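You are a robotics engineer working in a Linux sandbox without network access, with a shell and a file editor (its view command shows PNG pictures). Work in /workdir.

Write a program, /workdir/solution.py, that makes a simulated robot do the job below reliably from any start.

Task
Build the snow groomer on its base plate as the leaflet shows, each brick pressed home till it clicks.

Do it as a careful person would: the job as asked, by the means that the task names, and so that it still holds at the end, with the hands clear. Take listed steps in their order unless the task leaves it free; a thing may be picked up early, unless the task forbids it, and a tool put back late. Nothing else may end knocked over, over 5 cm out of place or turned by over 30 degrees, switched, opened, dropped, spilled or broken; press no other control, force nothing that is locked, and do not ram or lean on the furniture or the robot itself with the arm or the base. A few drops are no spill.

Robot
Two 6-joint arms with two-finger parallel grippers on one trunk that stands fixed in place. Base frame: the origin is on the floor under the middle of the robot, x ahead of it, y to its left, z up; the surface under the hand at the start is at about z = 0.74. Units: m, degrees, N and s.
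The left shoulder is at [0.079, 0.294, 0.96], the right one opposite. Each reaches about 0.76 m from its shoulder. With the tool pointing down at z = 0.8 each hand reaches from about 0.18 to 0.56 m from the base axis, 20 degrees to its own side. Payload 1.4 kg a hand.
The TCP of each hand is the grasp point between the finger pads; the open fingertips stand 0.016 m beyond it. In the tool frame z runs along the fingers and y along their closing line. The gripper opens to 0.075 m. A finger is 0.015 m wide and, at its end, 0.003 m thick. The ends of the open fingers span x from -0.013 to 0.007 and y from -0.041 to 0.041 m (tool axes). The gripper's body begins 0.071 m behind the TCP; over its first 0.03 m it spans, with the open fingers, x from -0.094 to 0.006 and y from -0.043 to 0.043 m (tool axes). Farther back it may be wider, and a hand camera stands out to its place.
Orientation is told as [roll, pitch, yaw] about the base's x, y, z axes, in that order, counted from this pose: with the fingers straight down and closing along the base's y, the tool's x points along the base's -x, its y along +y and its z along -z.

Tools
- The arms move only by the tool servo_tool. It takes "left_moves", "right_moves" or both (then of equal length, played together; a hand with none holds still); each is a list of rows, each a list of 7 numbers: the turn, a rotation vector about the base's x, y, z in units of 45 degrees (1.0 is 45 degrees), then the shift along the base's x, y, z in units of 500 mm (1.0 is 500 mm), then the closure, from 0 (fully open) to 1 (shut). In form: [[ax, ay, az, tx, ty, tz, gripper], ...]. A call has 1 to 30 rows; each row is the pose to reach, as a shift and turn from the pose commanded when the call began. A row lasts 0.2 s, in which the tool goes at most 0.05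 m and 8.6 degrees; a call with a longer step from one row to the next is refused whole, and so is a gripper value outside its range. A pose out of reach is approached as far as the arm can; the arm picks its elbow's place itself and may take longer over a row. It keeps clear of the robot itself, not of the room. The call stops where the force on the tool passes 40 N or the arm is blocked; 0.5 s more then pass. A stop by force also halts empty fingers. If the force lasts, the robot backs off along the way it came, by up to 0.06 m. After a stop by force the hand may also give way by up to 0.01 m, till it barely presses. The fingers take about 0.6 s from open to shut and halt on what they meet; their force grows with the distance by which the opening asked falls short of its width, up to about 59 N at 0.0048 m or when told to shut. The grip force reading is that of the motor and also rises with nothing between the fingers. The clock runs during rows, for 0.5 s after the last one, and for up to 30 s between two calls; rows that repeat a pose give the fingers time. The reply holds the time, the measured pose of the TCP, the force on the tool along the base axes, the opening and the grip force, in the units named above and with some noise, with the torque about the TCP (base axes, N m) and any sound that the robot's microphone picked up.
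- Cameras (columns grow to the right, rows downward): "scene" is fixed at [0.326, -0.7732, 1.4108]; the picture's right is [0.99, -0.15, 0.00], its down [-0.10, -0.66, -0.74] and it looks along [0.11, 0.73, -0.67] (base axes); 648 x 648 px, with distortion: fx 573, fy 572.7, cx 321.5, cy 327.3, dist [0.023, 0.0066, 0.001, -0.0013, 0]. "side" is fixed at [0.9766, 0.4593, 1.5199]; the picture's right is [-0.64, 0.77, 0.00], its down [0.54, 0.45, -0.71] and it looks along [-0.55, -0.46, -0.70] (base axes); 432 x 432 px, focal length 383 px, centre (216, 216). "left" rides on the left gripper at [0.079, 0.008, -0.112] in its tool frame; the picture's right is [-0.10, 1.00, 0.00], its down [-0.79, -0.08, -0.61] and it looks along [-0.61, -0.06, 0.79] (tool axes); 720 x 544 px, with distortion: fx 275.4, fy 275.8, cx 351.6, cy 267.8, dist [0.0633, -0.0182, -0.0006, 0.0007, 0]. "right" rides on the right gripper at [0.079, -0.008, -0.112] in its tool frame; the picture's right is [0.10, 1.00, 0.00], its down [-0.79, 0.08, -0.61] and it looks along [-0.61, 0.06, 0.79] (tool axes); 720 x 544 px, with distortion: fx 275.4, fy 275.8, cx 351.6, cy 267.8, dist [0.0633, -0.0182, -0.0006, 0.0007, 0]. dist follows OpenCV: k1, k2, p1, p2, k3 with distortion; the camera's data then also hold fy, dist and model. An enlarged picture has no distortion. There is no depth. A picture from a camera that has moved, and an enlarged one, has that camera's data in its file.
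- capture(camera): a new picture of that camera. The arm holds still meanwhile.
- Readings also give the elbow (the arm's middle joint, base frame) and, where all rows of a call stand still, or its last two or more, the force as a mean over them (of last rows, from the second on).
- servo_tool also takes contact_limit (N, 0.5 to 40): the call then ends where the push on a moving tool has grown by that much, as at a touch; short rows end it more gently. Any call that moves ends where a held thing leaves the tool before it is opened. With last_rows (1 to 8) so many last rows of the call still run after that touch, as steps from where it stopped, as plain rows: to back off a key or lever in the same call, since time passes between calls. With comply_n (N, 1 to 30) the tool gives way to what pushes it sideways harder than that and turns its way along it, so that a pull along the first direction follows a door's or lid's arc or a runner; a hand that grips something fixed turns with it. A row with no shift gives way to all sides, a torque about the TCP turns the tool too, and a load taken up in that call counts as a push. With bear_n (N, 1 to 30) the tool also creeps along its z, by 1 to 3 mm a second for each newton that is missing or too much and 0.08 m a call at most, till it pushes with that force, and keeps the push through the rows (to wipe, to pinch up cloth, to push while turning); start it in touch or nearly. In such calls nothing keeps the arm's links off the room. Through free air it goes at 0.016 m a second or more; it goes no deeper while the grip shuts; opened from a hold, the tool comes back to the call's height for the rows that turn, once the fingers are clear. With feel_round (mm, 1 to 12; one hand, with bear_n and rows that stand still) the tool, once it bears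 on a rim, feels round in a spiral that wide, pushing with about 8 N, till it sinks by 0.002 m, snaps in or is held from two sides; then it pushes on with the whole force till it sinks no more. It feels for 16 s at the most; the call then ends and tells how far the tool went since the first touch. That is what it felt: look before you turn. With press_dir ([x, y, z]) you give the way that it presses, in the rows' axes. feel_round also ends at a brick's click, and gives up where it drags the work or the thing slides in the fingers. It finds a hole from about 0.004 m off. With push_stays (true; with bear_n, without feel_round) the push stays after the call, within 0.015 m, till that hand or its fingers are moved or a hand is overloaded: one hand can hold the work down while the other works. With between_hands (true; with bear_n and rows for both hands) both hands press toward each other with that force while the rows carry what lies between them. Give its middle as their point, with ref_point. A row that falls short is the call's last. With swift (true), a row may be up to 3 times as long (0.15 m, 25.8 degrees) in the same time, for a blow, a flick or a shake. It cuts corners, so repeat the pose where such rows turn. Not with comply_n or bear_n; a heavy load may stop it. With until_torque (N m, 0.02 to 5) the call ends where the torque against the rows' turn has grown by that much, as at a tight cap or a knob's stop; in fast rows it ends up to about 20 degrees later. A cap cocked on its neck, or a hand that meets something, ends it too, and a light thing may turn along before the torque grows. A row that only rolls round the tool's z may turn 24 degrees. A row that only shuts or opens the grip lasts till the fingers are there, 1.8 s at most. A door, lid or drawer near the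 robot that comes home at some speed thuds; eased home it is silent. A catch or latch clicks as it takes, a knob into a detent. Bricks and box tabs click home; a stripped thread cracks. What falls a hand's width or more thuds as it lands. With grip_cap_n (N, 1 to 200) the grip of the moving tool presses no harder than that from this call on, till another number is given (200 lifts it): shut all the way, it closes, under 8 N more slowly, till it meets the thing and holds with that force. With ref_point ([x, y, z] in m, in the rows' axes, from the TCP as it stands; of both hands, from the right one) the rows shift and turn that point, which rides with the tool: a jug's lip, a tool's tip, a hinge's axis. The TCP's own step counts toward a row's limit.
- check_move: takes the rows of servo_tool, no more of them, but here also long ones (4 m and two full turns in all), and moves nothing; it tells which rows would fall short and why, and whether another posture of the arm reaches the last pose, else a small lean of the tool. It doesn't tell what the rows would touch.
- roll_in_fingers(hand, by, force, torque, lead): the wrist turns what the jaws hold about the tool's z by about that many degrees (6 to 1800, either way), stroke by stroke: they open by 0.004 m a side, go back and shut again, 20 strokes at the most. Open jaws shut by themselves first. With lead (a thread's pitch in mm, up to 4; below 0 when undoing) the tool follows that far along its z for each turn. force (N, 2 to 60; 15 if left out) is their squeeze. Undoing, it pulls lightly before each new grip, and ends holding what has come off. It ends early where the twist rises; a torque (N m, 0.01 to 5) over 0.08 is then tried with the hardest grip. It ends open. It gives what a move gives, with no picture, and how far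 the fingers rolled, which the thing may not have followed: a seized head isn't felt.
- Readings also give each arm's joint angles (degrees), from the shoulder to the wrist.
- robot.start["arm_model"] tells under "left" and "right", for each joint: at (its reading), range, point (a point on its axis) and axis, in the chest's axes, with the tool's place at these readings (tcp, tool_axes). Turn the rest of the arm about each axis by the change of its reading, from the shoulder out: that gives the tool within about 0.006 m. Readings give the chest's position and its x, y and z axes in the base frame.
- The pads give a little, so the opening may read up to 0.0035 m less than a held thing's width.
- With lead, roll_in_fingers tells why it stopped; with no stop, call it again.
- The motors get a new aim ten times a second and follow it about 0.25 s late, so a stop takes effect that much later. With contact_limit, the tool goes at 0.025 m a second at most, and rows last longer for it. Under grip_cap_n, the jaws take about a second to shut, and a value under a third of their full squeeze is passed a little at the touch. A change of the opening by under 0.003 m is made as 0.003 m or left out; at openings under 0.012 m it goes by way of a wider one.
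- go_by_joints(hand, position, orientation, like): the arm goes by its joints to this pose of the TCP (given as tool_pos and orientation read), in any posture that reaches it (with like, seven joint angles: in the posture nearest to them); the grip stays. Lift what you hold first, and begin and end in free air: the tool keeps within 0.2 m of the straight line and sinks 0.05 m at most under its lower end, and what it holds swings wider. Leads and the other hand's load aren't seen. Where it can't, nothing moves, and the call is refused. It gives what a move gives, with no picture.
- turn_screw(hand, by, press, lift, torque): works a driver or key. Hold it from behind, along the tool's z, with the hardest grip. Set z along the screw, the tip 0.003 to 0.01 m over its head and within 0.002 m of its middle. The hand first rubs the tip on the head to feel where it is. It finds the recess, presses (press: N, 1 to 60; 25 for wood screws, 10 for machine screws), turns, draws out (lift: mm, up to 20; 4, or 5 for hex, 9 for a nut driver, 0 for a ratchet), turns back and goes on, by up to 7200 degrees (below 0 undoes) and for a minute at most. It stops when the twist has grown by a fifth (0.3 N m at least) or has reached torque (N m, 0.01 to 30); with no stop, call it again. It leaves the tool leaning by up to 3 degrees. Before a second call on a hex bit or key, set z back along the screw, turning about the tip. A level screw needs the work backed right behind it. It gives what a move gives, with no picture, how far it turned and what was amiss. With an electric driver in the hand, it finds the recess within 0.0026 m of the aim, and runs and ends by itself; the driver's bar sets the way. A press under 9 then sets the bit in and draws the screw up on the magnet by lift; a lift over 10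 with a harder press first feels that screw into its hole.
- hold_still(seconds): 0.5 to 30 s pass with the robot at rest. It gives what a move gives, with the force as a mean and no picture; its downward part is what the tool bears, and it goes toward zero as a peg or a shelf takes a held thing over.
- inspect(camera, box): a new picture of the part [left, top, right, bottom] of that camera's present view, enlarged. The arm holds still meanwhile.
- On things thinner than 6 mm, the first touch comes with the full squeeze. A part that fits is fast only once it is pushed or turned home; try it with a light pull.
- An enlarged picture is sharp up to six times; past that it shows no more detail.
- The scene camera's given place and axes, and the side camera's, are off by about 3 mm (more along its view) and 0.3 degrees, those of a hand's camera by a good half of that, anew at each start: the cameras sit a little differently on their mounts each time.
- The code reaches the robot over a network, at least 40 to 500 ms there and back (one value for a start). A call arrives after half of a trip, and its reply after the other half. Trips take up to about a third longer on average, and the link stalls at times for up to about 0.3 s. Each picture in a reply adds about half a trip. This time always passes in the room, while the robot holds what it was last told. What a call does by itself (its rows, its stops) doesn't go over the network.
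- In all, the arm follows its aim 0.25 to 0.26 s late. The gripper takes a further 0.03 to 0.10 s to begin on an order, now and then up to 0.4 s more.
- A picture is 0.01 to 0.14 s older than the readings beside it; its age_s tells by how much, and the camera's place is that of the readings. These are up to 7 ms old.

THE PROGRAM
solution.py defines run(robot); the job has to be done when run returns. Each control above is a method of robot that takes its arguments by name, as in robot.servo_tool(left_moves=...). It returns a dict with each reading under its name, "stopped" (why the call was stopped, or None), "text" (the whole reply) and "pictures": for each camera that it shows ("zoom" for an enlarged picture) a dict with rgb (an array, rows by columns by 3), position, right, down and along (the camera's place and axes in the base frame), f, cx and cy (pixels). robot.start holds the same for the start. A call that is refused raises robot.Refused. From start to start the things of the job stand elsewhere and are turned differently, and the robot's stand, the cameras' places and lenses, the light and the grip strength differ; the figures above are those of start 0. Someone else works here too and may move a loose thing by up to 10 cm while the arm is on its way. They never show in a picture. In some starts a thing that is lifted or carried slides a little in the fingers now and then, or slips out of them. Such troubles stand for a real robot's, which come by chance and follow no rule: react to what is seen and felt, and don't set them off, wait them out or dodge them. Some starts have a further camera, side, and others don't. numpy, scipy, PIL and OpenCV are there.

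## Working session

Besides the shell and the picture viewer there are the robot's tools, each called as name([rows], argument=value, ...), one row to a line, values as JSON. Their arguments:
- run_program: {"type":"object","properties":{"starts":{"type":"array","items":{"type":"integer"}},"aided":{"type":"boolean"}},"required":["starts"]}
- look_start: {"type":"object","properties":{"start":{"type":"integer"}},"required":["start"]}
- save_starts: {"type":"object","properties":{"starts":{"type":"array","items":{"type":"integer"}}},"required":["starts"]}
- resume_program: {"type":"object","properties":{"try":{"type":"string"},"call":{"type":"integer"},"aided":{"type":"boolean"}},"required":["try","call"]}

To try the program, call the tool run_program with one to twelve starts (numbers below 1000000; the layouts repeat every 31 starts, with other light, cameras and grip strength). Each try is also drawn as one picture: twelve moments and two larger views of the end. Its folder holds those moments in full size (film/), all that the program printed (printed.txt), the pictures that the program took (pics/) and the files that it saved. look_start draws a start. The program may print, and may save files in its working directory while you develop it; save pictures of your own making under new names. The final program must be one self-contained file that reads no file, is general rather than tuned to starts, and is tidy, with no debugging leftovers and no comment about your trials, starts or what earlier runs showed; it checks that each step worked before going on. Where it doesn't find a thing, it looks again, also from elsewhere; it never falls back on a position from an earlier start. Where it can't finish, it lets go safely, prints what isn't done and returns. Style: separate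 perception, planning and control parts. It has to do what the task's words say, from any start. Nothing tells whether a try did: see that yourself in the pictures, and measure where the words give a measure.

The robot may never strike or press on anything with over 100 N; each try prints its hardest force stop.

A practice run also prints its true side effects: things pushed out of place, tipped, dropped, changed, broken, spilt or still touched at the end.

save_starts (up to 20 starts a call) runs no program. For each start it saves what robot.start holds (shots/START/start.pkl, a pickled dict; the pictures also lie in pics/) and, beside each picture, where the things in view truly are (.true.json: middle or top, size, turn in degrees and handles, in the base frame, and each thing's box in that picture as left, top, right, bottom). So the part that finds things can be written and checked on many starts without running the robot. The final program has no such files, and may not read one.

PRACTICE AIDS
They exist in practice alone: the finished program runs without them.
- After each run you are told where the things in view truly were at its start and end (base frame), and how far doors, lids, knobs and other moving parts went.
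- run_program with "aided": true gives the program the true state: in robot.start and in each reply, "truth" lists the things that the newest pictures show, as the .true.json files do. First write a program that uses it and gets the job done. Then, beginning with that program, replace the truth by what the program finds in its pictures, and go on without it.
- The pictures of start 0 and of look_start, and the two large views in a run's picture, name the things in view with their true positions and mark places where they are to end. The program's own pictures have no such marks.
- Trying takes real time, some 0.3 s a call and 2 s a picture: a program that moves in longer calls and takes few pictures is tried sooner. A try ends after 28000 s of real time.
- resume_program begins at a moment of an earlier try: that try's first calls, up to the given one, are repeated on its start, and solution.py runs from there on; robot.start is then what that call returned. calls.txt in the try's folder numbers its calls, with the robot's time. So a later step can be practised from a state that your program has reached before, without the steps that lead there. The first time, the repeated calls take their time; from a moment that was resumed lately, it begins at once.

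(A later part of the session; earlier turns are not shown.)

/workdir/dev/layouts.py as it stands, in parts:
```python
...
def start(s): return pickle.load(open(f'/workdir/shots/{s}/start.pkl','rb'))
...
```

View /tmp/m.png

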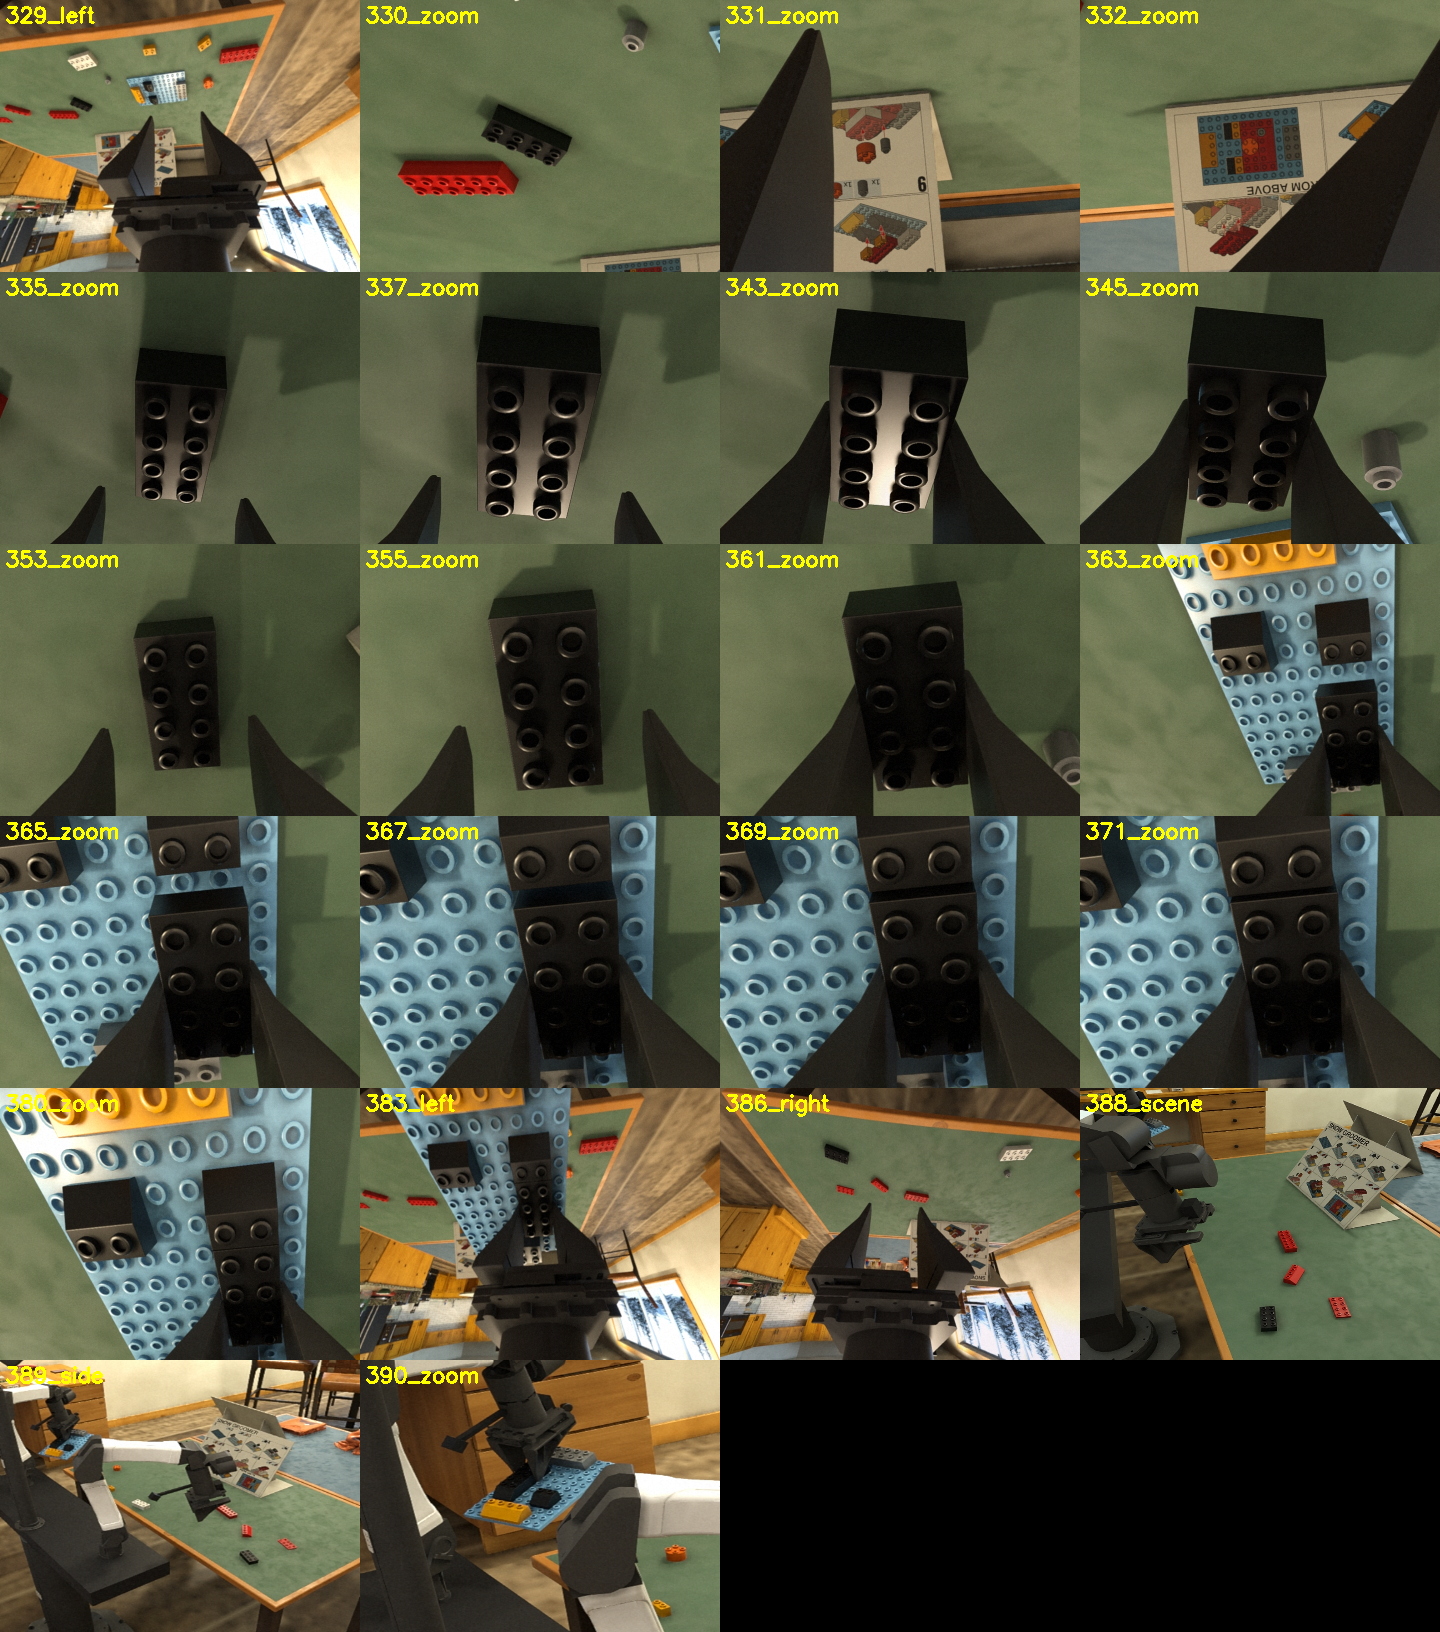

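```bash
cd /workdir; python3 - <<'E'
import cv2,numpy as np
p='runs/057_start240/pics/'
ims=[cv2.imread(p+n) for n in ('371_zoom.png','380_zoom.png','383_left.png','390_zoom.png')]
ims=[cv2.resize(i,(720,544)) for i in ims]
ims=[(255*(i/255.)**0.6).astype(np.uint8) for i in ims]
cv2.imwrite('/tmp/m.png',np.vstack([np.hstack(ims[:2]),np.hstack(ims[2:])]))
E
cat src/h_arm.py; cat dev/trace.py dev/build.sh
```

```text
# ======================================================================================
# Control: moving and looking with one arm
# ======================================================================================

class Mishap(Exception):
    """A step went wrong; what the world no longer knows has been struck from it."""


class Misjudged(Mishap):
    """A closer look has shown that the step can't be taken as planned."""


class Link:
    """Passes calls to the robot and keeps its newest readings."""

    def __init__(self, robot):
        self.robot, self.readings = robot, dict(robot.start)
        self.clicks = self.pops = 0     # a brick clicks as it goes home and pops if it comes loose again
        self.deaf = False               # whether an awaited click may have come during a picture, which tells no sound

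    @property
    def bricks_home(self):
        return self.clicks - self.pops

    def presume_click(self):
        """Counts the click that a picture may have hidden, once all else shows that it must have come."""
        print("a click wasn't heard; it may have come during a picture, and pressing again has brought no other")
        self.clicks += 1

    def at_most_home(self, count):
        """A click too many follows a pop that went unheard."""
        self.clicks -= max(self.bricks_home - count, 0)

    def call(self, name, **arguments):
        try:
            reply = getattr(self.robot, name)(**arguments)
        except self.robot.Refused as refusal:
            raise Mishap(f"the robot refused a call: {refusal}") from None
        self.readings.update(reply)
        heard = str(reply.get("heard", ""))
        self.clicks += heard.count("click")
        self.pops += heard.count("pop")
        return reply


def cut_short(reply):
    return bool(reply["stopped"]) or "out of reach" in reply["text"]


def zoom_box(view, points, least, most_zoom=5.5):
    """A box of the view's proportions round these points, no smaller than `least` pixels across."""
    pixels = view.project(points).clip(0, view.size)
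    low, high = pixels.min(0), pixels.max(0)
    share = np.clip(max(((high - low) / view.size).max(), least / view.size[0]), 1 / most_zoom, 1)
    half = view.size * share / 2
    middle = np.clip((low + high) / 2, half, view.size - half)
    return [int(round(edge)) for edge in np.r_[middle - half, middle + half]]


class Camera:
    def __init__(self, link, name):
        self.link, self.name = link, name
        self.lens = View(link.readings["pictures"][name])

    def look(self, points=None, least=0):
        """A new picture, enlarged round the points if any are given."""
        if points is None:
            return View(self.link.call("capture", camera=self.name)["pictures"][self.name])
        box = zoom_box(self.lens, points, least)
        return View(self.link.call("inspect", camera=self.name, box=box)["pictures"]["zoom"])


class Arm(Camera):
    """One arm and its camera. Poses given to it and told by it are true ones, as far as its errors are known."""

    ROW_SHIFT, ROW_TURN = 0.04, np.radians(7.5)
    STIFFNESS = np.array([300, 300, 200, 12, 12, 12])       # of the joints' motors, N m to a radian

    def __init__(self, link, name):
        super().__init__(link, name)
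        kinematics = Kinematics(link.readings["arm_model"][name], np.array(link.readings["chest position"]))
        self.read = self.reported               # the newest pose told by a reply or a picture
        self.command = self.read                # what that would be if nothing held the hand up
        self.skew, self.views = np.eye(4), 0    # by how much the pictures differ from the replies
        self.model = ArmModel(kinematics, inv(self.read) @ self.lens.told)
        self.closure = 0.0

    def __repr__(self):
        return self.name + " hand"

    def reading(self, what):
        return self.link.readings[f"{self.name}_{what}"]

    @property
    def reported(self):
        rotation = Rotation.from_euler("xyz", self.reading("orientation"), degrees=True).as_matrix()
        return frame(self.reading("tool_pos"), rotation @ TOOL_DOWN)

    @property
    def q(self):
        return np.radians(self.reading("joint angles"))[self.model.kinematics.used]

    @property
    def opening(self):
        return float(self.reading("opening"))

    @property
    def force(self):
        return np.array(self.reading("contact_force"))

    @property
    def pose(self):
        return self.model.correction(self.q) @ self.read

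    @property
    def aimed(self):
        """The true pose that the hand would have if nothing held it up."""
        return self.model.correction(self.q) @ self.command

    def as_read(self, pose):
        """What the readings will tell when the hand truly has this pose."""
        q = self.model.joints(pose)
        return inv(self.model.correction(self.q if np.isnan(q).any() else q)) @ pose

    def exerting(self, force, torque):
        """The command with which the soft motors push down with that force and turn with that torque about the TCP."""
        kinematics, q = self.model.kinematics, self.q
        give = kinematics.torques(q, np.r_[-force * UP, torque]) / self.STIFFNESS
        return displaced(self.read, displacement(kinematics.forward(q), kinematics.forward(q + give)))

    def exerted(self):
        """The command that accounts for the force and the torque that are read."""
        return self.exerting(max(self.force[2], 0), -np.array(self.reading("wrist_torque")))

    def pushing(self, force, point):
        """The command with which the hand pushes straight down through a point."""
        return self.exerting(force, np.cross(point - self.pose[:3, 3], -force * UP))

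    def play(self, commands, **options):
        """Sends a list of commands as the rows of one call. Where the robot changes the last, the load tells it."""
        steps = [displacement(self.command, command) for command in commands]
        rows = [[*np.degrees(step[3:]) / 45, *step[:3] / 0.5, self.closure] for step in steps]
        reply = self.link.call("servo_tool", **{self.name + "_moves": np.array(rows).tolist()}, **options)
        self.read = self.reported @ self.skew
        self.command = self.exerted() if cut_short(reply) or "bear_n" in options else commands[-1]
        return reply

    def rows_through(self, commands, row_shift, least=1):
        rows, start = [], self.command
        for goal in commands:
            distance, angle = gap(start, goal)
            count = int(np.ceil(max(distance / row_shift, angle / self.ROW_TURN, least)))
            rows += [between(start, goal, k / count) for k in range(1, count + 1)]
            start = goal
        return rows

    def steer(self, *goals, row_shift=ROW_SHIFT, **options):
        """Takes the command through the poses in straight lines; ends early where a call is cut short."""
        rows = self.rows_through([self.as_read(goal) for goal in goals], row_shift)
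        for first in range(0, len(rows), 30):
            reply = self.play(rows[first:first + 30], **options)
            if cut_short(reply):
                break
        return reply

    def move(self, *goals, **options):
        """Steers from free air, where the command counts as being where the hand is."""
        self.command = self.read
        return self.steer(*goals, **options)

    def lean(self, command):
        """Changes the push on what the hand rests on, and waits for the force to be read."""
        return self.play(self.rows_through([command], self.ROW_SHIFT, 4) + [command] * 2)

    def press(self, force, point):
        """Makes up what is missing of that force, straight down through a point."""
        more = displacement(self.pushing(max(self.force[2], 0), point), self.pushing(force, point))
        return self.lean(displaced(self.command, more))

    def shift_push(self, force, point):
        """Takes a firm push from where the torque shows it to be to another point."""
        return self.lean(displaced(self.command, displacement(self.exerted(), self.pushing(force, point))))

    def bear(self, force, rows):
        """Creeps down, for so many rows, till it pushes with that force."""
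        return self.play([self.command] * rows, bear_n=force, press_dir=(-UP).tolist())

    def set_opening(self, opening):
        """The opening that the next rows will ask for."""
        self.closure = float(np.clip(1 - opening / OPEN, 0, 1))

    def grip(self, opening):
        self.set_opening(opening)
        return self.play([self.command])

    def placed(self, view):
        """Puts a view of this hand's camera where it truly was."""
        view.tool = self.model.correction(view.q) @ view.read
        view.pose, view.leeway = view.tool @ self.model.true_mount, self.model.leeway
        return view

    def mounted(self, view):
        """Places a new view and marks what the hand hides in it."""
        mount = self.model.true_mount
        view.q, view.read = self.q, view.told @ inv(self.model.mount)
        self.read, self.views = view.read, self.views + 1
        self.skew = between(self.skew, inv(self.reported) @ view.read, 1 / self.views)
        self.placed(view)
        view.blockers = [hull_planes(apply(inv(mount), block)) for block in hand_blocks(self.opening, 0.001)]
        view.hand_mask = np.any([silhouette(view, apply(view.tool, block))
                                 for block in hand_blocks(self.opening, 0.004)], axis=0)
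        return view

    def look(self, points=None, least=0):
        self.lens.pose = self.pose @ self.model.true_mount
        return self.mounted(super().look(points, least))


# ---- dev-only tracing (appended to the solution in practice builds)
import pickle, time, traceback, resource
TRACE = open('trace.txt', 'w') if __name__ != 'offline' else None
LOG = []
def say(*a):
    print('[%d]' % (len(LOG) - 1), *a, file=TRACE, flush=True)
def fmt(T, n=1): return ' '.join('%.*f' % (n, x) for x in np.r_[T[:3, 3] * 1e3, np.degrees(rotvec(T))])
def tilt_name(g): return '%d/%d%s%s' % (round(np.degrees(np.arcsin(np.clip(-g.pose[2, 0], -1, 1)))), round(g.width * 1e3), 't' * g.touch, 'k' * (not np.allclose(g.pose, g.approach)))
def wrap_method(cls, name, before=None, after=None):
    old = getattr(cls, name) if cls else globals()[name]
    def new(*a, **k):
        if before: before(*a, **k)
        r = old(*a, **k)
        if after: after(r, *a, **k)
        return r
    if cls: setattr(cls, name, new)
    else: globals()[name] = new
def _strip(r): return {k: ({c: {x: y for x, y in p.items() if x != 'rgb'} for c, p in v.items()} if k == 'pictures' else v) for k, v in r.items()}
def _logged(r, self, name, **a):
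    LOG.append((name, a, _strip(r)))
    if len(LOG) % 100 == 0: pickle.dump(LOG, open('log.pkl', 'wb'))
    extra = [x[:110] for x in r['text'].split('\n') if not x.startswith(('left_', 'right_', 'chest', 'time_s', 'right joints', 'left joints', 'taken', 'stops so far', 'stopped in')) and 'has an f, cx' not in x]
    if extra or r['stopped']: say('      ~', {k: v for k, v in a.items() if 'moves' not in k and k != 'press_dir'}, (r['stopped'] or '').split('hand): ')[-1].split('; the comm')[0].replace('the force on the tool changed by as much as was asked', 'contact'), *extra)
wrap_method(Link, '__init__', after=lambda r, self, robot: LOG.append(('start', {}, _strip(robot.start))))
wrap_method(Link, 'call', after=_logged)
wrap_method(Job, 'carry_out', before=lambda self, s: say('STEP', 'drag' if s.brick is None else ('BUILD ' if s.seat else 'relay ') + s.brick.shape.name, [h.name for h in self.hands if h.model is s.hold.arm][0], tilt_name(s.hold.grasp), 'cost %.1f' % s.cost, 'from', np.round((s.brick.pose if s.brick else self.world.plate)[:2, 3], 3), 'to', np.round(s.goal[:2, 3], 3), 't=%.0f' % self.hands[0].link.readings['time_s']))
wrap_method(None, 'fit_near', after=lambda r, view, shape, pose, span, others: say('   near %.2f' % r[1], fmt(inv(pose) @ r[0])))
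wrap_method(None, 'fit_held', after=lambda r, view, shape, held, sure: say('   held %.2f' % r[1], fmt(inv(held) @ r[0])))
_sc = [0]
wrap_method(None, 'fit_model', after=lambda r, view, parts, poses, others=(), span=.006: (_sc.__setitem__(0, r[1]), (span > .004 or r[1] < .6) and say('   model %.2f' % r[1], fmt(inv(poses[0]) @ r[0]))))
wrap_method(Insertion, 'measure', after=lambda r, self, span=0: say('   E' + 'w' * (span > .004) + 't' * bool(self.touching), *(self.amiss() * 1e3).round(1), *np.degrees(rotvec(r)).round(1), '| off %.2f' % (1e3 * self.offset(r)), 'sc %.2f %.2f' % (self.load.score, _sc[0]), 'F', *self.hand.force))
wrap_method(Insertion, 'nudge', after=lambda r, self, shift, by=(0,0,0), row_shift=0: self.touching and say('     n', *(np.array(shift) * 1e3).round(1), *(['by', *np.degrees(by).round(1)] if np.any(by) else []), '->', *(self.amiss() * 1e3).round(1), 'lead', *(self.lead() * 1e3).round(1), 'F %.1f' % self.hand.force[2]))
wrap_method(Insertion, 'rub', before=lambda self, aim: say('   rub aim %.1f T%.1f' % (aim * 1e3, self.TOUCH)))
wrap_method(Insertion, 'touch_down', before=lambda self: say('   LAND', *(self.amiss() * 1e3).round(1), 'T%.1f' % self.TOUCH))
wrap_method(Arm, 'shift_push', after=lambda r, self, force, point: say('   press 99', 'F', *self.force, 'T', *self.reading('wrist_torque')))
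_rng = np.random.default_rng(int(time.time() * 1e3) % 100000)
wrap_method(Hand, 'let_go_pushing', before=lambda self, opening, point: say('   RELEASE full F', *self.force))
wrap_method(Insertion, 'gauge', before=lambda self: say('   GAUGE'), after=lambda r, self: say('   gauged', *(self.load.amends * 1e3 * np.ones(3)).round(1)))
wrap_method(Hand, 'ease', after=lambda r, self, point: say('   ease', 'F', *self.force, 'T', *self.reading('wrist_torque')))
wrap_method(Hand, 'straddle', after=lambda r, self, pose, grasp, locate: say('   straddled', *((self.pose - r @ grasp.approach)[:3, 3] * 1e3).round(1), 'F', *self.force))
CASES = []
def _keep(kind, view, **k):
    w = _J[0].world
    CASES.append(dict(kind=kind, i=len(LOG) - 1, pose=view.pose, tool=view.tool, blockers=view.blockers, plate=w.plate, table=w.table, built=[LEAFLET.index(s) for s in w.built], loose=[(b.shape.name, b.pose) for b in w.loose], **k))
_J = []
wrap_method(Job, '__init__', after=lambda r, self, robot: _J.append(self))
wrap_method(Arm, 'press', after=lambda r, self, force, point: say('   press %.0f' % force, 'F', *self.force, 'T', *self.reading('wrist_torque')))
wrap_method(Hand, 'take', after=lambda r, self, pose, grasp, locate: say('   shut %.1f' % (self.opening * 1e3), fmt(inv(grasp.pose) @ inv(r))))
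wrap_method(Hand, 'tamp', before=lambda self, poke: say('TAMP', self.name, (poke.pose[:3, 3] * 1e3).round(), tilt_name(poke)), after=lambda r, self, poke: say('   short', self.unclicked))
wrap_method(None, 'elsewhere', after=lambda r, view, shape, pose, others: say('   seat', shape, r is not None and fmt(inv(pose) @ r)))
wrap_method(None, 'scatter', after=lambda r, *a: say('   scatter %.1f' % (r * 1e3)))
wrap_method(None, 'find_strays', after=lambda r, view, shape, last, world: say('STRAY', shape, [('%.2f' % x.score, fmt(inv(last) @ x.pose), world.bears(shape, x.pose)) for x in r[:4]]))
wrap_method(Job, 'finish', after=lambda r, self: say('FINISH built', len(self.world.built), 'home', self.active.link.bricks_home, 't=%.0f' % self.active.link.readings['time_s'], 'plate', fmt(self.world.plate)))
wrap_method(Insertion, 'run', after=lambda r, self: say('   DONE short', len(self.world.built) - self.hand.link.bricks_home, 'q', np.degrees(self.hand.q).round()))
wrap_method(World, 'add', after=lambda r, self, finds: say('   found', ', '.join('%s %.2f/%.1f' % (f.shape.name.replace(' brick', ''), f.score, f.shade) for f in finds), '| missing', len(self.missing())))
wrap_method(Job, 'calibrate', after=lambda r, self: [say('CAL', h.name, np.degrees(h.model.values[:9]).round(1).tolist(), (h.model.values[9:] * 1e3).round(1).tolist(), 'tips', h.model.tips is not None, 'table %.4f' % self.world.table) for h in self.hands])
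wrap_method(Job, 'compare_shades', after=lambda r, self, views: [say('SHADE', b.shape.colour, b.pose[:2, 3].round(2), '%.2f' % np.median(b.shades), *np.sort(b.shades).round(1)) for b in self.world.lookalikes()])
wrap_method(Planner, 'right', after=lambda r, self, brick, keep_out: say('RIGHT', brick.shape, 'tilt %.0f' % np.degrees(tilt_of(brick.pose)), r and 'to %.0f, blockers %d' % (np.degrees(tilt_of(r.goal)), len(r.hold.blockers))))
wrap_method(Mishap, '__init__', before=lambda self, *a: say('MISHAP', *a))
wrap_method(None, 'fit_held', after=lambda r, view, shape, held, sure: _keep('held', view, shape=shape.name, held=held, sure=sure, fit=r[0], score=r[1]))
wrap_method(None, 'elsewhere', after=lambda r, view, shape, pose, others: _keep('seat', view, shape=shape.name, at=pose, others=[(s.name, p) for s, p in others], fit=r, mask=np.packbits(view.hand_mask)))
wrap_method(None, 'find_strays', after=lambda r, view, shape, last, world: _keep('stray', view, shape=shape.name, at=last, mask=np.packbits(view.hand_mask)))
class _Abort(BaseException): pass
def _watch(r, self, name, **a):
    if len(LOG) > 1900: raise _Abort
wrap_method(Link, 'call', after=_watch)
_run = run
def run(robot):
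    t = time.process_time()
    try:
        _run(robot)
    except _Abort:
        say('ABORTED')
    except Exception:
        say(traceback.format_exc()); raise
    finally:
        say('END cpu %.0f' % (time.process_time() - t), 'MB', resource.getrusage(0).ru_maxrss // 1000)
        pickle.dump(LOG, open('log.pkl', 'wb'))
        pickle.dump(CASES, open('cases.pkl', 'wb'))
wrap_method(None, 'better_fit', after=lambda r, view, shape, pose, score, shapes, others: say('   BETTER', shape, '%.2f' % score, r and (r.shape, '%.2f' % r.score, fmt(inv(pose) @ r.pose))))
wrap_method(Link, 'presume_click', before=lambda self: self.deaf and say('   PRESUMED'))
wrap_method(Link, 'at_most_home', before=lambda self, count: self.bricks_home > count and say('   CAPPED'))
wrap_method(None, 'fit_model', after=lambda r, view, parts, poses, others=(), span=.006: hasattr(view, 'tool') and span > .004 and _keep('model', view, mask=np.packbits(view.hand_mask), caller='any', parts=[(s.name, p) for s, p in parts], guesses=list(poses), others=[(s.name, p) for s, p in others], span=span, fit=r[0], score=r[1], opening=[h.opening for h in _J[0].hands], load=[(h.load.brick.shape.name, h.load.held) for h in _J[0].hands if h.load]))
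wrap_method(None, 'off_by_a_stud', after=lambda r, view, shape, pose, others: r and say('   OFF BY A STUD', shape))
#!/bin/bash
# usage: build.sh [extra files...]   (src + extras -> solution.py)
cd /workdir; cat src/*.py "$@" > solution.py; python3 -m py_compile solution.py
```

View /tmp/m.png

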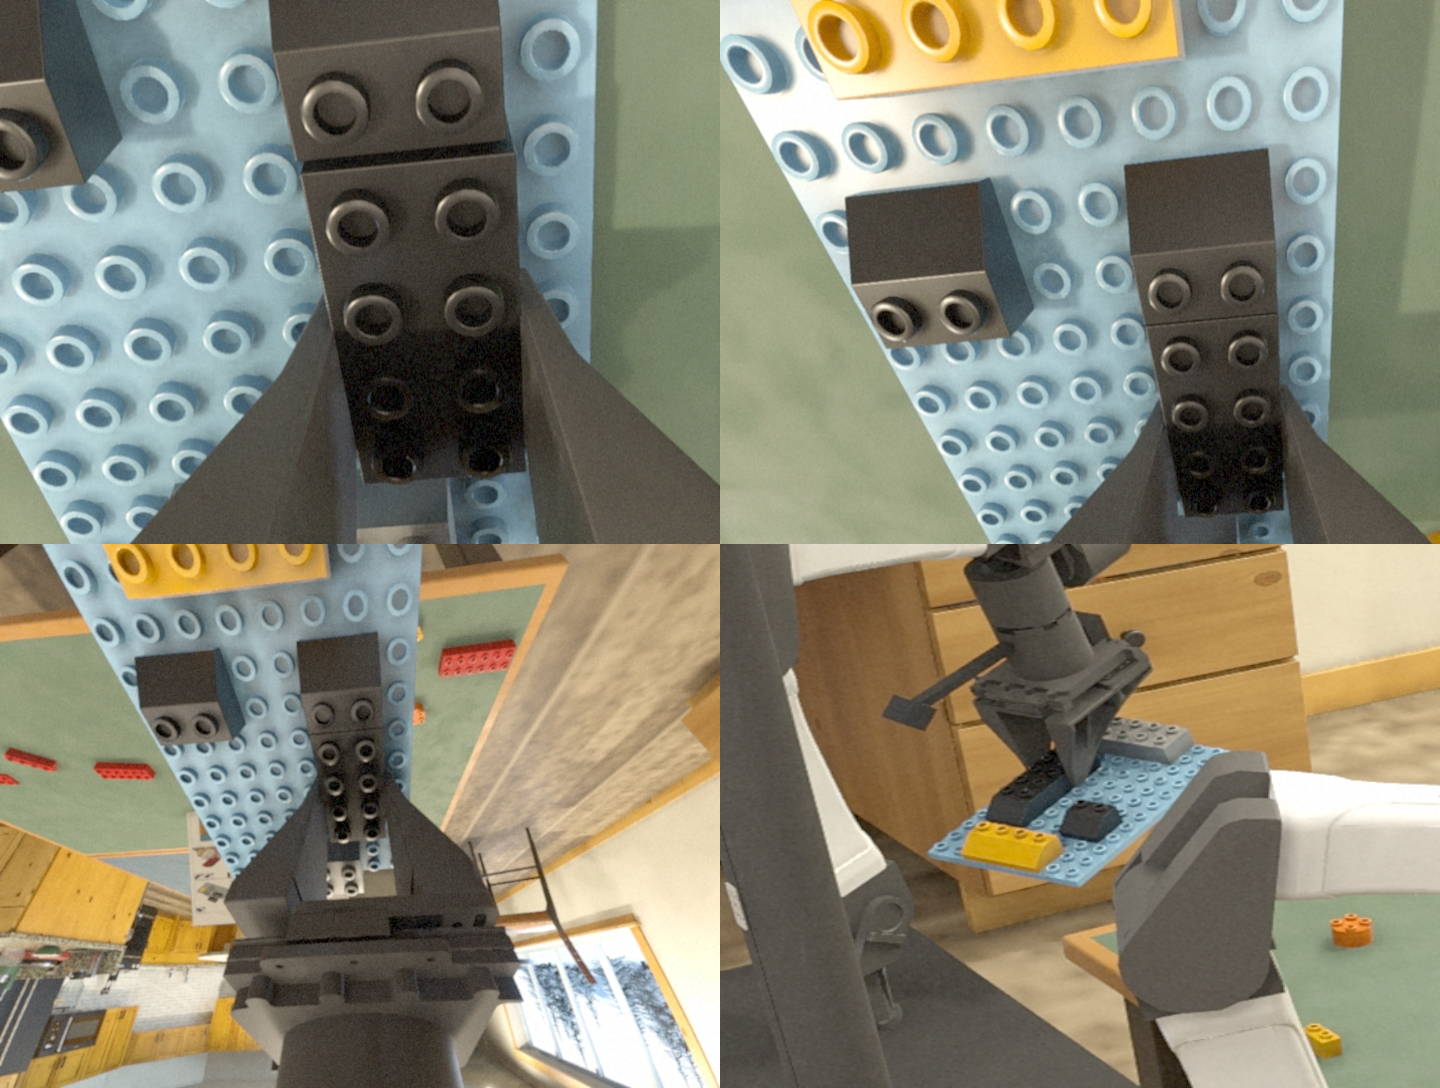

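```bash
cd /workdir; sed -n 326,345p runs/057_start240/calls.txt; cat > exp/why240.py <<'E'
def run(robot):
    def show(tag, r):
        print(tag, r['time_s'], 'open', r['left_opening'], 'grip', r['left_grasp_force'], 'F', r['left_contact_force'], 'pos', r['left_tool_pos'], r.get('stopped'), r.get('heard'))
    show('release', robot.start)
    print(robot.start.get('text', '')[-500:])
    for k in range(3):
        show('wait', robot.hold_still(seconds=0.5))
    robot.inspect(camera='left', box=[260, 130, 460, 281])
    for opening in (0.040, 0.046):
        show('open %.3f' % opening, robot.servo_tool(left_moves=[[0, 0, 0, 0, 0, 0, 1 - opening / 0.075]] * 3))
    robot.inspect(camera='left', box=[260, 130, 460, 281])
E
cp exp/why240.py solution.py; grep -n "release" src/g_grasps.py; sed -n 1,140p src/g_grasps.py
```

```text
326 568.3 s servo_tool
327 568.5 s inspect
328 570.2 s servo_tool
329 570.4 s inspect
330 573.0 s servo_tool
331 574.9 s servo_tool
332 576.7 s servo_tool
333 578.6 s servo_tool
334 579.9 s servo_tool
335 580.7 s servo_tool
336 582.0 s servo_tool
337 582.8 s servo_tool
338 583.0 s inspect
339 589.5 s servo_tool
340 589.7 s capture
341 592.4 s servo_tool
342 594.8 s servo_tool
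343 595.0 s capture
344 597.6 s servo_tool
345 597.8 s capture
28:    def release(self):
219:            spare = spare_room(built_before(seat), place @ grasp.pose, grasp, grasp.release).min()
437:                more, blockers = judge(self.site @ place @ hold.grasp.pose, hold.grasp, hold.grasp.release, slice(0))


# ======================================================================================
# Planning: how to hold a brick
# ======================================================================================

TILTS = (-30, -20, -10, 0, 10, 20, 30, 35, 40, 45, 50, 55)
PAD = box_points((-0.0075, 0, TIP - 0.03), (0.007, 0, TIP), 0.001)
STUD_PAIR = PITCH + 2 * STUD_RADIUS
RELAY = 3.0     # the cost of setting a brick down and taking it up again


@dataclass(eq=False)
class Grasp:
    pose: np.ndarray            # the tool in the brick's frame once the fingers are shut
    approach: np.ndarray        # the same before they shut; a brick that is taken askew turns in them
    width: float
    opening: float
    cost: float
    pressing: float             # the further cost of pressing the brick home with it
    touch: bool                 # the fingertips are set down on a face before they shut

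    @property
    def bearing(self):
        return tuple(np.round(self.approach[:3, :3], 2).flat)

    @property
    def release(self):
        return min(self.opening, self.width + 0.006)


def finger_pose(tilt, low, top):
    """The tool with its lowest corner at `low` and the part of its pads below `top` centred on the origin."""
    rotation = tool_rotation(0, np.radians(tilt))
    pad = PAD @ rotation.T
    z = low - pad[:, 2].min()
    return frame((-pad[pad[:, 2] + z <= top, 0].mean(), 0, z), rotation)


def make_grasp(heading, place, tilt, low, top, width, spare, cost, pressing, touch, skew=0):
    centre, fingers = upright(0, 0, 0, heading) @ frame((*place, 0)), finger_pose(tilt, low, top)
    opening = min(OPEN, width / np.cos(skew) + 0.02 * abs(np.tan(skew)) + spare)
    pressing += 0.5 * (tilt / 10) ** 2 + 3 * (abs(tilt) > 20) if abs(tilt) <= 30 else np.inf
    return Grasp(centre @ fingers, centre @ upright(0, 0, 0, skew) @ fingers, width, opening,
                 cost + (tilt / 40) ** 2, pressing, touch)


def far_grasps(shape, heading, length, width, top):
    """Grasps for a brick at the end of the arm's reach: by its near end, or askew."""
    cost, least = 0.5 * (width > 0.05) + (top < shape.height), 0.003 if top > LIP else 0.0015
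    tall = top > LIP and (shape.form != "slope" or np.cos(heading) > 0.5)
    for tilt, low in [(45, least), (50, least), (53, least)] + ([(56, 0.009)] if tall else []):
        tips = apply(finger_pose(tilt, low, top), PAD)
        ahead = tips[tips[:, 2] <= top, 0].max()
        end = 0.006 if shape.form == "round" else 0.012 - length / 2
        yield make_grasp(heading, (end - ahead, 0), tilt, low, top, width, 0.02, cost + 1.2, np.inf, False)
        for skew in np.radians([-30, -15, 15, 30]) if width < 0.05 and shape.form != "round" else ():
            along = min(0, end + width / 2 * abs(np.tan(skew)) + 0.003 - ahead)
            yield make_grasp(heading, (along, 0), tilt, low, top, width, 0.014, cost + 2 + 4 * abs(skew), np.inf, False, skew)


def side_grasps(shape):
    for heading in np.arange(0, 2 * np.pi - 0.01, np.pi / (6 if shape.form == "round" else 2)):
        lengthwise = abs(np.cos(heading)) > 0.5
        length, width = 2 * (shape.half if lengthwise else shape.half[::-1])
        top = LIP if shape.form == "slope" and not lengthwise else shape.height
        if width > OPEN - 0.008:
            continue
        ends = [0] + [side * (length / 2 - 0.012) for side in (-1, 1) if length > 0.05]
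        for tilt, low, along, spare in itertools.product(TILTS, (0.004, 0.0085) if top > LIP else (0.0015,), ends, (0.02, 0.01)):
            cost = 0.4 * (spare < 0.015) + 0.5 * (width > 0.05) + 0.2 * (low > 0.005) + 20 * abs(along) + (top < shape.height)
            pressing = np.inf if along or top < shape.height else 0
            yield make_grasp(heading, (along, 0), tilt, low, top, width, spare, cost, pressing, False)
        yield from far_grasps(shape, heading, length, width, top)


def stud_grasps(shape):
    """Grasps across two rows of studs: upright fingers span two studs of each row, tilted ones take one."""
    for heading in np.arange(4) * np.pi / 2:
        studs = np.round(apply(upright(0, 0, 0, -heading), shape.studs)[:, :2], 4)
        columns, rows = np.unique(studs[:, 0]), np.unique(studs[:, 1])
        for tilt in TILTS:
            stops = columns if abs(tilt) > 10 else (columns[1:] + columns[:-1]) / 2
            for place in itertools.product(stops, (rows[1:] + rows[:-1]) / 2):
                off = np.linalg.norm(place)
                if shape is BASE_PLATE or off < 0.02:
                    yield make_grasp(heading, place, tilt, shape.height, shape.height + STUD_HEIGHT, STUD_PAIR, 0.004,
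                                     1.5 + 10 * off + 2 * (len(rows) > 2), 0 if off < 0.001 else np.inf, True)


def pinches(shape):
    """Grasps by the nearest stud alone, which reach farthest of all."""
    for heading, tilt in itertools.product(np.radians(np.arange(0, 360, 15)), (53, 56.5, 59.5)):
        stud = min(apply(upright(0, 0, 0, -heading), shape.studs)[:, :2], key=lambda stud: stud[0])
        yield make_grasp(heading, stud, tilt, shape.height, shape.height + STUD_HEIGHT, 2 * STUD_RADIUS, 0.0045, 8, np.inf, True)


def rakes(shape, way):
    """Ways to set the shut fingertips on a stud of a brick that lies off in that direction, given in its frame.

    The hand reaches farthest when it is rolled on its side. A stud near the brick's edge would let it tip over."""
    studs = sorted(shape.studs + UP * STUD_HEIGHT, key=lambda stud: stud @ way)
    stud = next((stud for stud in studs if (abs(stud - PITCH * way)[:2] < shape.half).all()), studs[-1])
    for swing, tilt, roll in itertools.product((-20, -10, 0, 10, 20), (54, 57, 60, 63), (-90, -70, 70, 90)):
        rotation = tool_rotation(np.arctan2(way[1], way[0]) + np.radians(swing), np.radians(tilt)) @ turn(UP * np.radians(roll))
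        pose = frame(stud - fingertip(frame(rotation=rotation)), rotation)
        yield Grasp(pose, pose, 0, 0, 4 * RELAY + (tilt / 40) ** 2, np.inf, True)


def fingertip(tool):
    """The middle of the lowest part of the shut fingers."""
    tips = apply(tool, PAD)
    return tips[tips[:, 2] < tips[:, 2].min() + 0.002].mean(0)


def clears_table(pose, grasp):
    """Whether the hand stays over the table on which a brick with this pose rests at z = 0."""
    tool = pose @ grasp.approach
    return apply(tool, HAND)[:, 2].min() > 0.008 and apply(tool, hand_points(grasp.width, grasp.opening))[:, 2].min() > 0.001


def closing_lines(brick):
    """The level lines along which fingers can close on a toppled brick, as (way, middle, width) in its frame."""
    shape, up = brick.shape, brick.pose[2, :3]
    x, y, z = turn(UP * np.arctan2(up[1], up[0]) * (shape.form == "round")).T
    tall = shape.height + STUD_HEIGHT
    lines = [(x, UP * (0.7 * LIP if shape.form == "slope" else shape.height / 2), 2 * shape.half[0]),
             (y, UP * shape.height / 2, 2 * shape.half[1]), (z, shape.studs.mean(0) * [1, 1, 0] + UP * tall / 2, tall)]
    return [(way, middle, width) for way, middle, width in lines if abs(way @ up) < 0.35 and width < OPEN - 0.008]


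def toppled_grasps(brick, way, middle, width):
    """The grasps along one closing line of a toppled brick; the fingertips go as far as its middle or beyond."""
    rest, grasps = brick.rest, []
    across = rest[:3, :3] @ way
    for side, tilt, beyond, spare in itertools.product((-1, 1), (-40, -35, -27, -15, 0, 15, 30, 45, 50, 53, 60),
                                                       (0.004, 0.001, -0.002), (0.018, 0.009)):
        rotation = tool_rotation(np.arctan2(across[1], across[0]) + side * np.pi / 2, np.radians(tilt))
        pose = inv(rest) @ frame(apply(rest, middle) + rotation[:, 2] * (beyond - TIP), rotation)
        cost = 0.4 * (spare < 0.015) + 200 * (0.004 - beyond) + (tilt / 40) ** 2 + abs(way[2])
```

resume_program(try="057_start240", call=334)

```text
start 240: the program ran to its end; ended at 596 s after 7 calls; force stops 0; side effects: groomer is still touched; picture: runs/058_start240/film.png
truly, at the start (base frame, m): light blue base plate middle [0.624, -0.035, 0.745], turned -12.0 degrees; yellow two-by-four sloped brick middle [0.515, -0.231, 0.752], turned 69.0 degrees; grey two-by-four brick middle [0.379, 0.128, 0.752], turned -66.0 degrees; black two-by-two sloped brick middle [0.767, -0.316, 0.752], turned -1.0 degrees; black two-by-two sloped brick middle [0.443, -0.189, 0.752], turned -1.0 degrees; black two-by-four brick middle [0.434, -0.47, 0.752], turned -106.0 degrees; black two-by-four brick middle [0.451, -0.042, 0.752], turned -145.0 degrees; red two-by-six brick middle [0.561, 0.23, 0.752], turned 78.0 degrees; yellow one-by-two brick middle [0.372, 0.375, 0.752], turned -60.0 degrees; yellow one-by-two brick middle [0.471, 0.126, 0.752], turned -110.0 degrees; red two-by-six brick middle [0.59,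 -0.195, 0.752], turned 81.0 degrees; white two-by-four brick middle [0.38, 0.038, 0.752], turned -81.0 degrees; red two-by-four sloped brick middle [0.546, -0.345, 0.752], turned -43.0 degrees; red two-by-four building plate middle [0.592, -0.482, 0.745], turned 76.0 degrees; orange round brick middle [0.499, 0.398, 0.752], turned 103.0 degrees; grey round brick middle [0.446, 0.072, 0.752], turned 150.0 degrees
truly, at the end (base frame, m): light blue base plate middle [0.514, 0.225, 0.745], turned -89.0 degrees; yellow two-by-four sloped brick middle [0.516, 0.145, 0.758], turned -89.0 degrees; grey two-by-four brick middle [0.512, 0.305, 0.758], turned 1.0 degrees; black two-by-two sloped brick middle [0.547, 0.194, 0.758], turned -89.0 degrees; black two-by-two sloped brick middle [0.483, 0.193, 0.758], turned -89.0 degrees; black two-by-four brick middle [0.434, -0.47, 0.752], turned -106.0 degrees; black two-by-four brick middle [0.482, 0.241, 0.758], turned -89.0 degrees; red two-by-six brick middle [0.414, 0.472, 0.752], turned 91.0 degrees; yellow one-by-two brick middle [0.372, 0.375, 0.752], turned -60.0 degrees; yellow one-by-two brick middle [0.37, 0.229, 0.752], turned -90.0 degrees; red two-by-six brick middle [0.59, -0.195, 0.752], turned 81.0 degrees; white two-by-four brick middle [0.38, 0.038, 0.752], turned -81.0 degrees; red two-by-four sloped brick middle [0.546, -0.345, 0.752], turned -43.0 degrees; red two-by-four building plate middle [0.592, -0.482, 0.745], turned 76.0 degrees; orange round brick middle [0.499, 0.398, 0.752], turned 103.0 degrees; grey round brick middle [0.446, 0.072, 0.752], turned 150.0 degrees
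release 579.9 open 0.0324 grip 0.1 F [-0.5, 0.6, 3.1] pos [0.4798, 0.2414, 0.7633] None None
ol_pos: [0.2837, -0.3989, 0.9996]
right_orientation: [2.4, -12.9, -25.3]
right_contact_force: [-0.6, 0.7, -0.3]
right_mean force: [0.1, 0.2, -0.11]
right_wrist_torque: [-0.01, -0.04, -0.01]
right_opening: 0.0519
right_grasp_force: 0.0
right_joint angles: [-25.5, -8.2, 0.0, 106.9, 68.4, 87.6, -0.2]
right_elbow: [0.0439, -0.2919, 1.221]
left joints allow a turn about the tool's z of: [220.0, -20.0]
chest position: [-0.0002, 0.0, 0.96]
chest axes: [[1.0, 0.0, 0.0], [0.0, 1.0, 0.0], [0.0, 0.0, 1.0]]
wait 581.0 open 0.0324 grip 0.1 F [-0.8, -0.5, 2.8] pos [0.4798, 0.2414, 0.7633] None None
wait 582.1 open 0.0324 grip 0.0 F [-2.0, -0.2, 2.8] pos [0.4798, 0.2414, 0.7633] None None
wait 583.3 open 0.0324 grip 0.1 F [-1.3, -0.7, 2.6] pos [0.4798, 0.2414, 0.7633] None None
open 0.040 589.5 open 0.0324 grip 0.1 F [1.8, 0.6, 4.2] pos [0.4798, 0.2414, 0.7634] None None
open 0.046 595.6 open 0.0324 grip 0.0 F [2.0, -0.2, 3.5] pos [0.4798, 0.2415, 0.7634] None None
```

```bash
cd /workdir; cp bak/055/solution.py solution.py; cat dev/load.py; cat runs/057_start240/pics/371_zoom.json; echo; ls runs/058_start240/pics; sed -n 1,110p src/f_plan.py
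```

```text
import glob as _g
for _f in sorted(_g.glob('/workdir/src/*.py'))+['/workdir/dev/tools.py']:
    exec(compile(open(_f).read(),_f,'exec'))
np.set_printoptions(suppress=True,linewidth=200)
{"position": [0.4658, 0.1568, 0.8779], "right": [-0.9915, 0.1275, -0.0261], "down": [0.0818, 0.7665, 0.637], "along": [0.1012, 0.6295, -0.7704], "f": 810.8, "cx": 424.5, "cy": 397.6, "age_s": 0.105}
381_zoom.json
381_zoom.png
385_zoom.json
385_zoom.png


# ======================================================================================
# Planning: what is where, and how much room it leaves
# ======================================================================================

@dataclass(eq=False)
class Brick:
    shape: Shape
    pose: np.ndarray
    shades: list = field(default_factory=list)
    astray: bool = False        # it doesn't stand upright on the mat

    @property
    def toppled(self):
        return tilt_of(self.pose) > 0.7

    @property
    def rest(self):
        """The pose in which it would stand on the origin."""
        return self.shape.settled(self.pose[:3, :3]) if self.toppled else np.eye(4)


class Mat:
    """The part of the table that has been seen to be bare mat, with the holes that things make filled in."""

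    CELL = 0.005

    def __init__(self):
        axes = [np.arange(low, high, self.CELL) for low, high in WORK_AREA.T]
        self.cells = np.stack(np.meshgrid(*axes, indexing="ij"), -1)
        self.seen = np.zeros(self.cells.shape[:2], bool)
        self.inset = np.zeros(self.seen.shape)

    def add(self, view, colours, table):
        points = np.dstack([self.cells, np.full(self.seen.shape, table)])
        pixels = view.project(points)
        self.seen |= morph(view.inside(pixels) & view.at(colours.mat, pixels), cv2.MORPH_OPEN, 3)
        whole = morph(np.pad(self.seen, 40), cv2.MORPH_CLOSE, 0.17 / self.CELL)
        self.inset = cv2.distanceTransform(whole.astype(np.uint8), cv2.DIST_L2, 5)[40:-40, 40:-40] * self.CELL

    def depth(self, points):
        """How far inside the mat's edge the points are."""
        index = np.round((points[..., :2] - WORK_AREA[0]) / self.CELL).astype(int).clip(0, np.array(self.seen.shape) - 1)
        return self.inset[index[..., 0], index[..., 1]]


class World:
    """What the robot knows of the table and the things on it."""

    def __init__(self):
        self.table, self.mat = TABLE, Mat()
        self.plate, self.plate_lost = None, False
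        self.loose, self.built, self.in_hand = [], [], None
        self.dropped = []       # bricks that got away, with the poses that they last had
        self.misplaced = set()  # seats whose bricks seem to be fast on the wrong studs
        self.disturbed = False  # bricks may have fallen over

    def model(self, without=None):
        """The plate and what is built on it, in the plate's frame."""
        return alone(BASE_PLATE) + [(seat.shape, seat.pose) for seat in self.built if seat is not without]

    def bricks(self, without=None):
        return [(brick.shape, brick.pose) for brick in self.loose if brick is not without]

    def things(self, without=None, plate=None):
        """All known things but one, as (shape, pose); `plate` is the plate's pose as some view shows it."""
        plate = self.plate if plate is None else plate
        model = [] if plate is None else [(shape, plate @ pose) for shape, pose in self.model(without)]
        return model + self.bricks(without)

    def to_build(self):
        return [seat for seat in LEAFLET if seat not in self.built]

    def missing(self):
        """The shapes that are still needed and whose places aren't known."""
        shapes = [seat.shape for seat in self.to_build()]
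        for brick in filter(None, self.loose + [self.in_hand]):
            shapes.remove(brick.shape)
        return shapes

    def add(self, finds):
        """Takes in the finds that stand for missing bricks, best first."""
        for find in sorted(finds, key=lambda find: -find.score):
            fitting = [shape for shape in self.missing() if alike(shape, find.shape)]
            middle = apply(find.pose, find.shape.corners).mean(0)
            if fitting and Blocks(self.bricks()).beside(middle).min(initial=1) > 0.005:
                self.loose.append(Brick(fitting[0], find.pose, [find.shade]))
                self.place(self.loose[-1], find.pose)
        self.name_by_shade()

    def lookalikes(self):
        """The loose bricks that only their shade tells apart."""
        return [brick for brick in self.loose if alike(brick.shape, GREY_2X4)]

    def name_by_shade(self):
        bricks = self.lookalikes()
        shapes = [shape for shape in self.missing() + [brick.shape for brick in bricks] if alike(shape, GREY_2X4)]
        if bricks:
            misfit = np.subtract.outer([np.median(b.shades) for b in bricks], [SHADES[s.colour] for s in shapes]) ** 2
            for i, j in zip(*linear_sum_assignment(misfit * [[min(len(b.shades), 5)] for b in bricks])):
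                bricks[i].shape = shapes[j]

    def level(self, pose):
        """The pose as it must be for a thing that stands on the table."""
        return upright(*pose[:2, 3], self.table, yaw_of(pose))

    def touches(self, shape, pose):
        """Whether a brick with this pose would touch a known thing."""
        return Blocks(self.things()).lift(apply(pose, shape.points), 0.002) > -0.005
```

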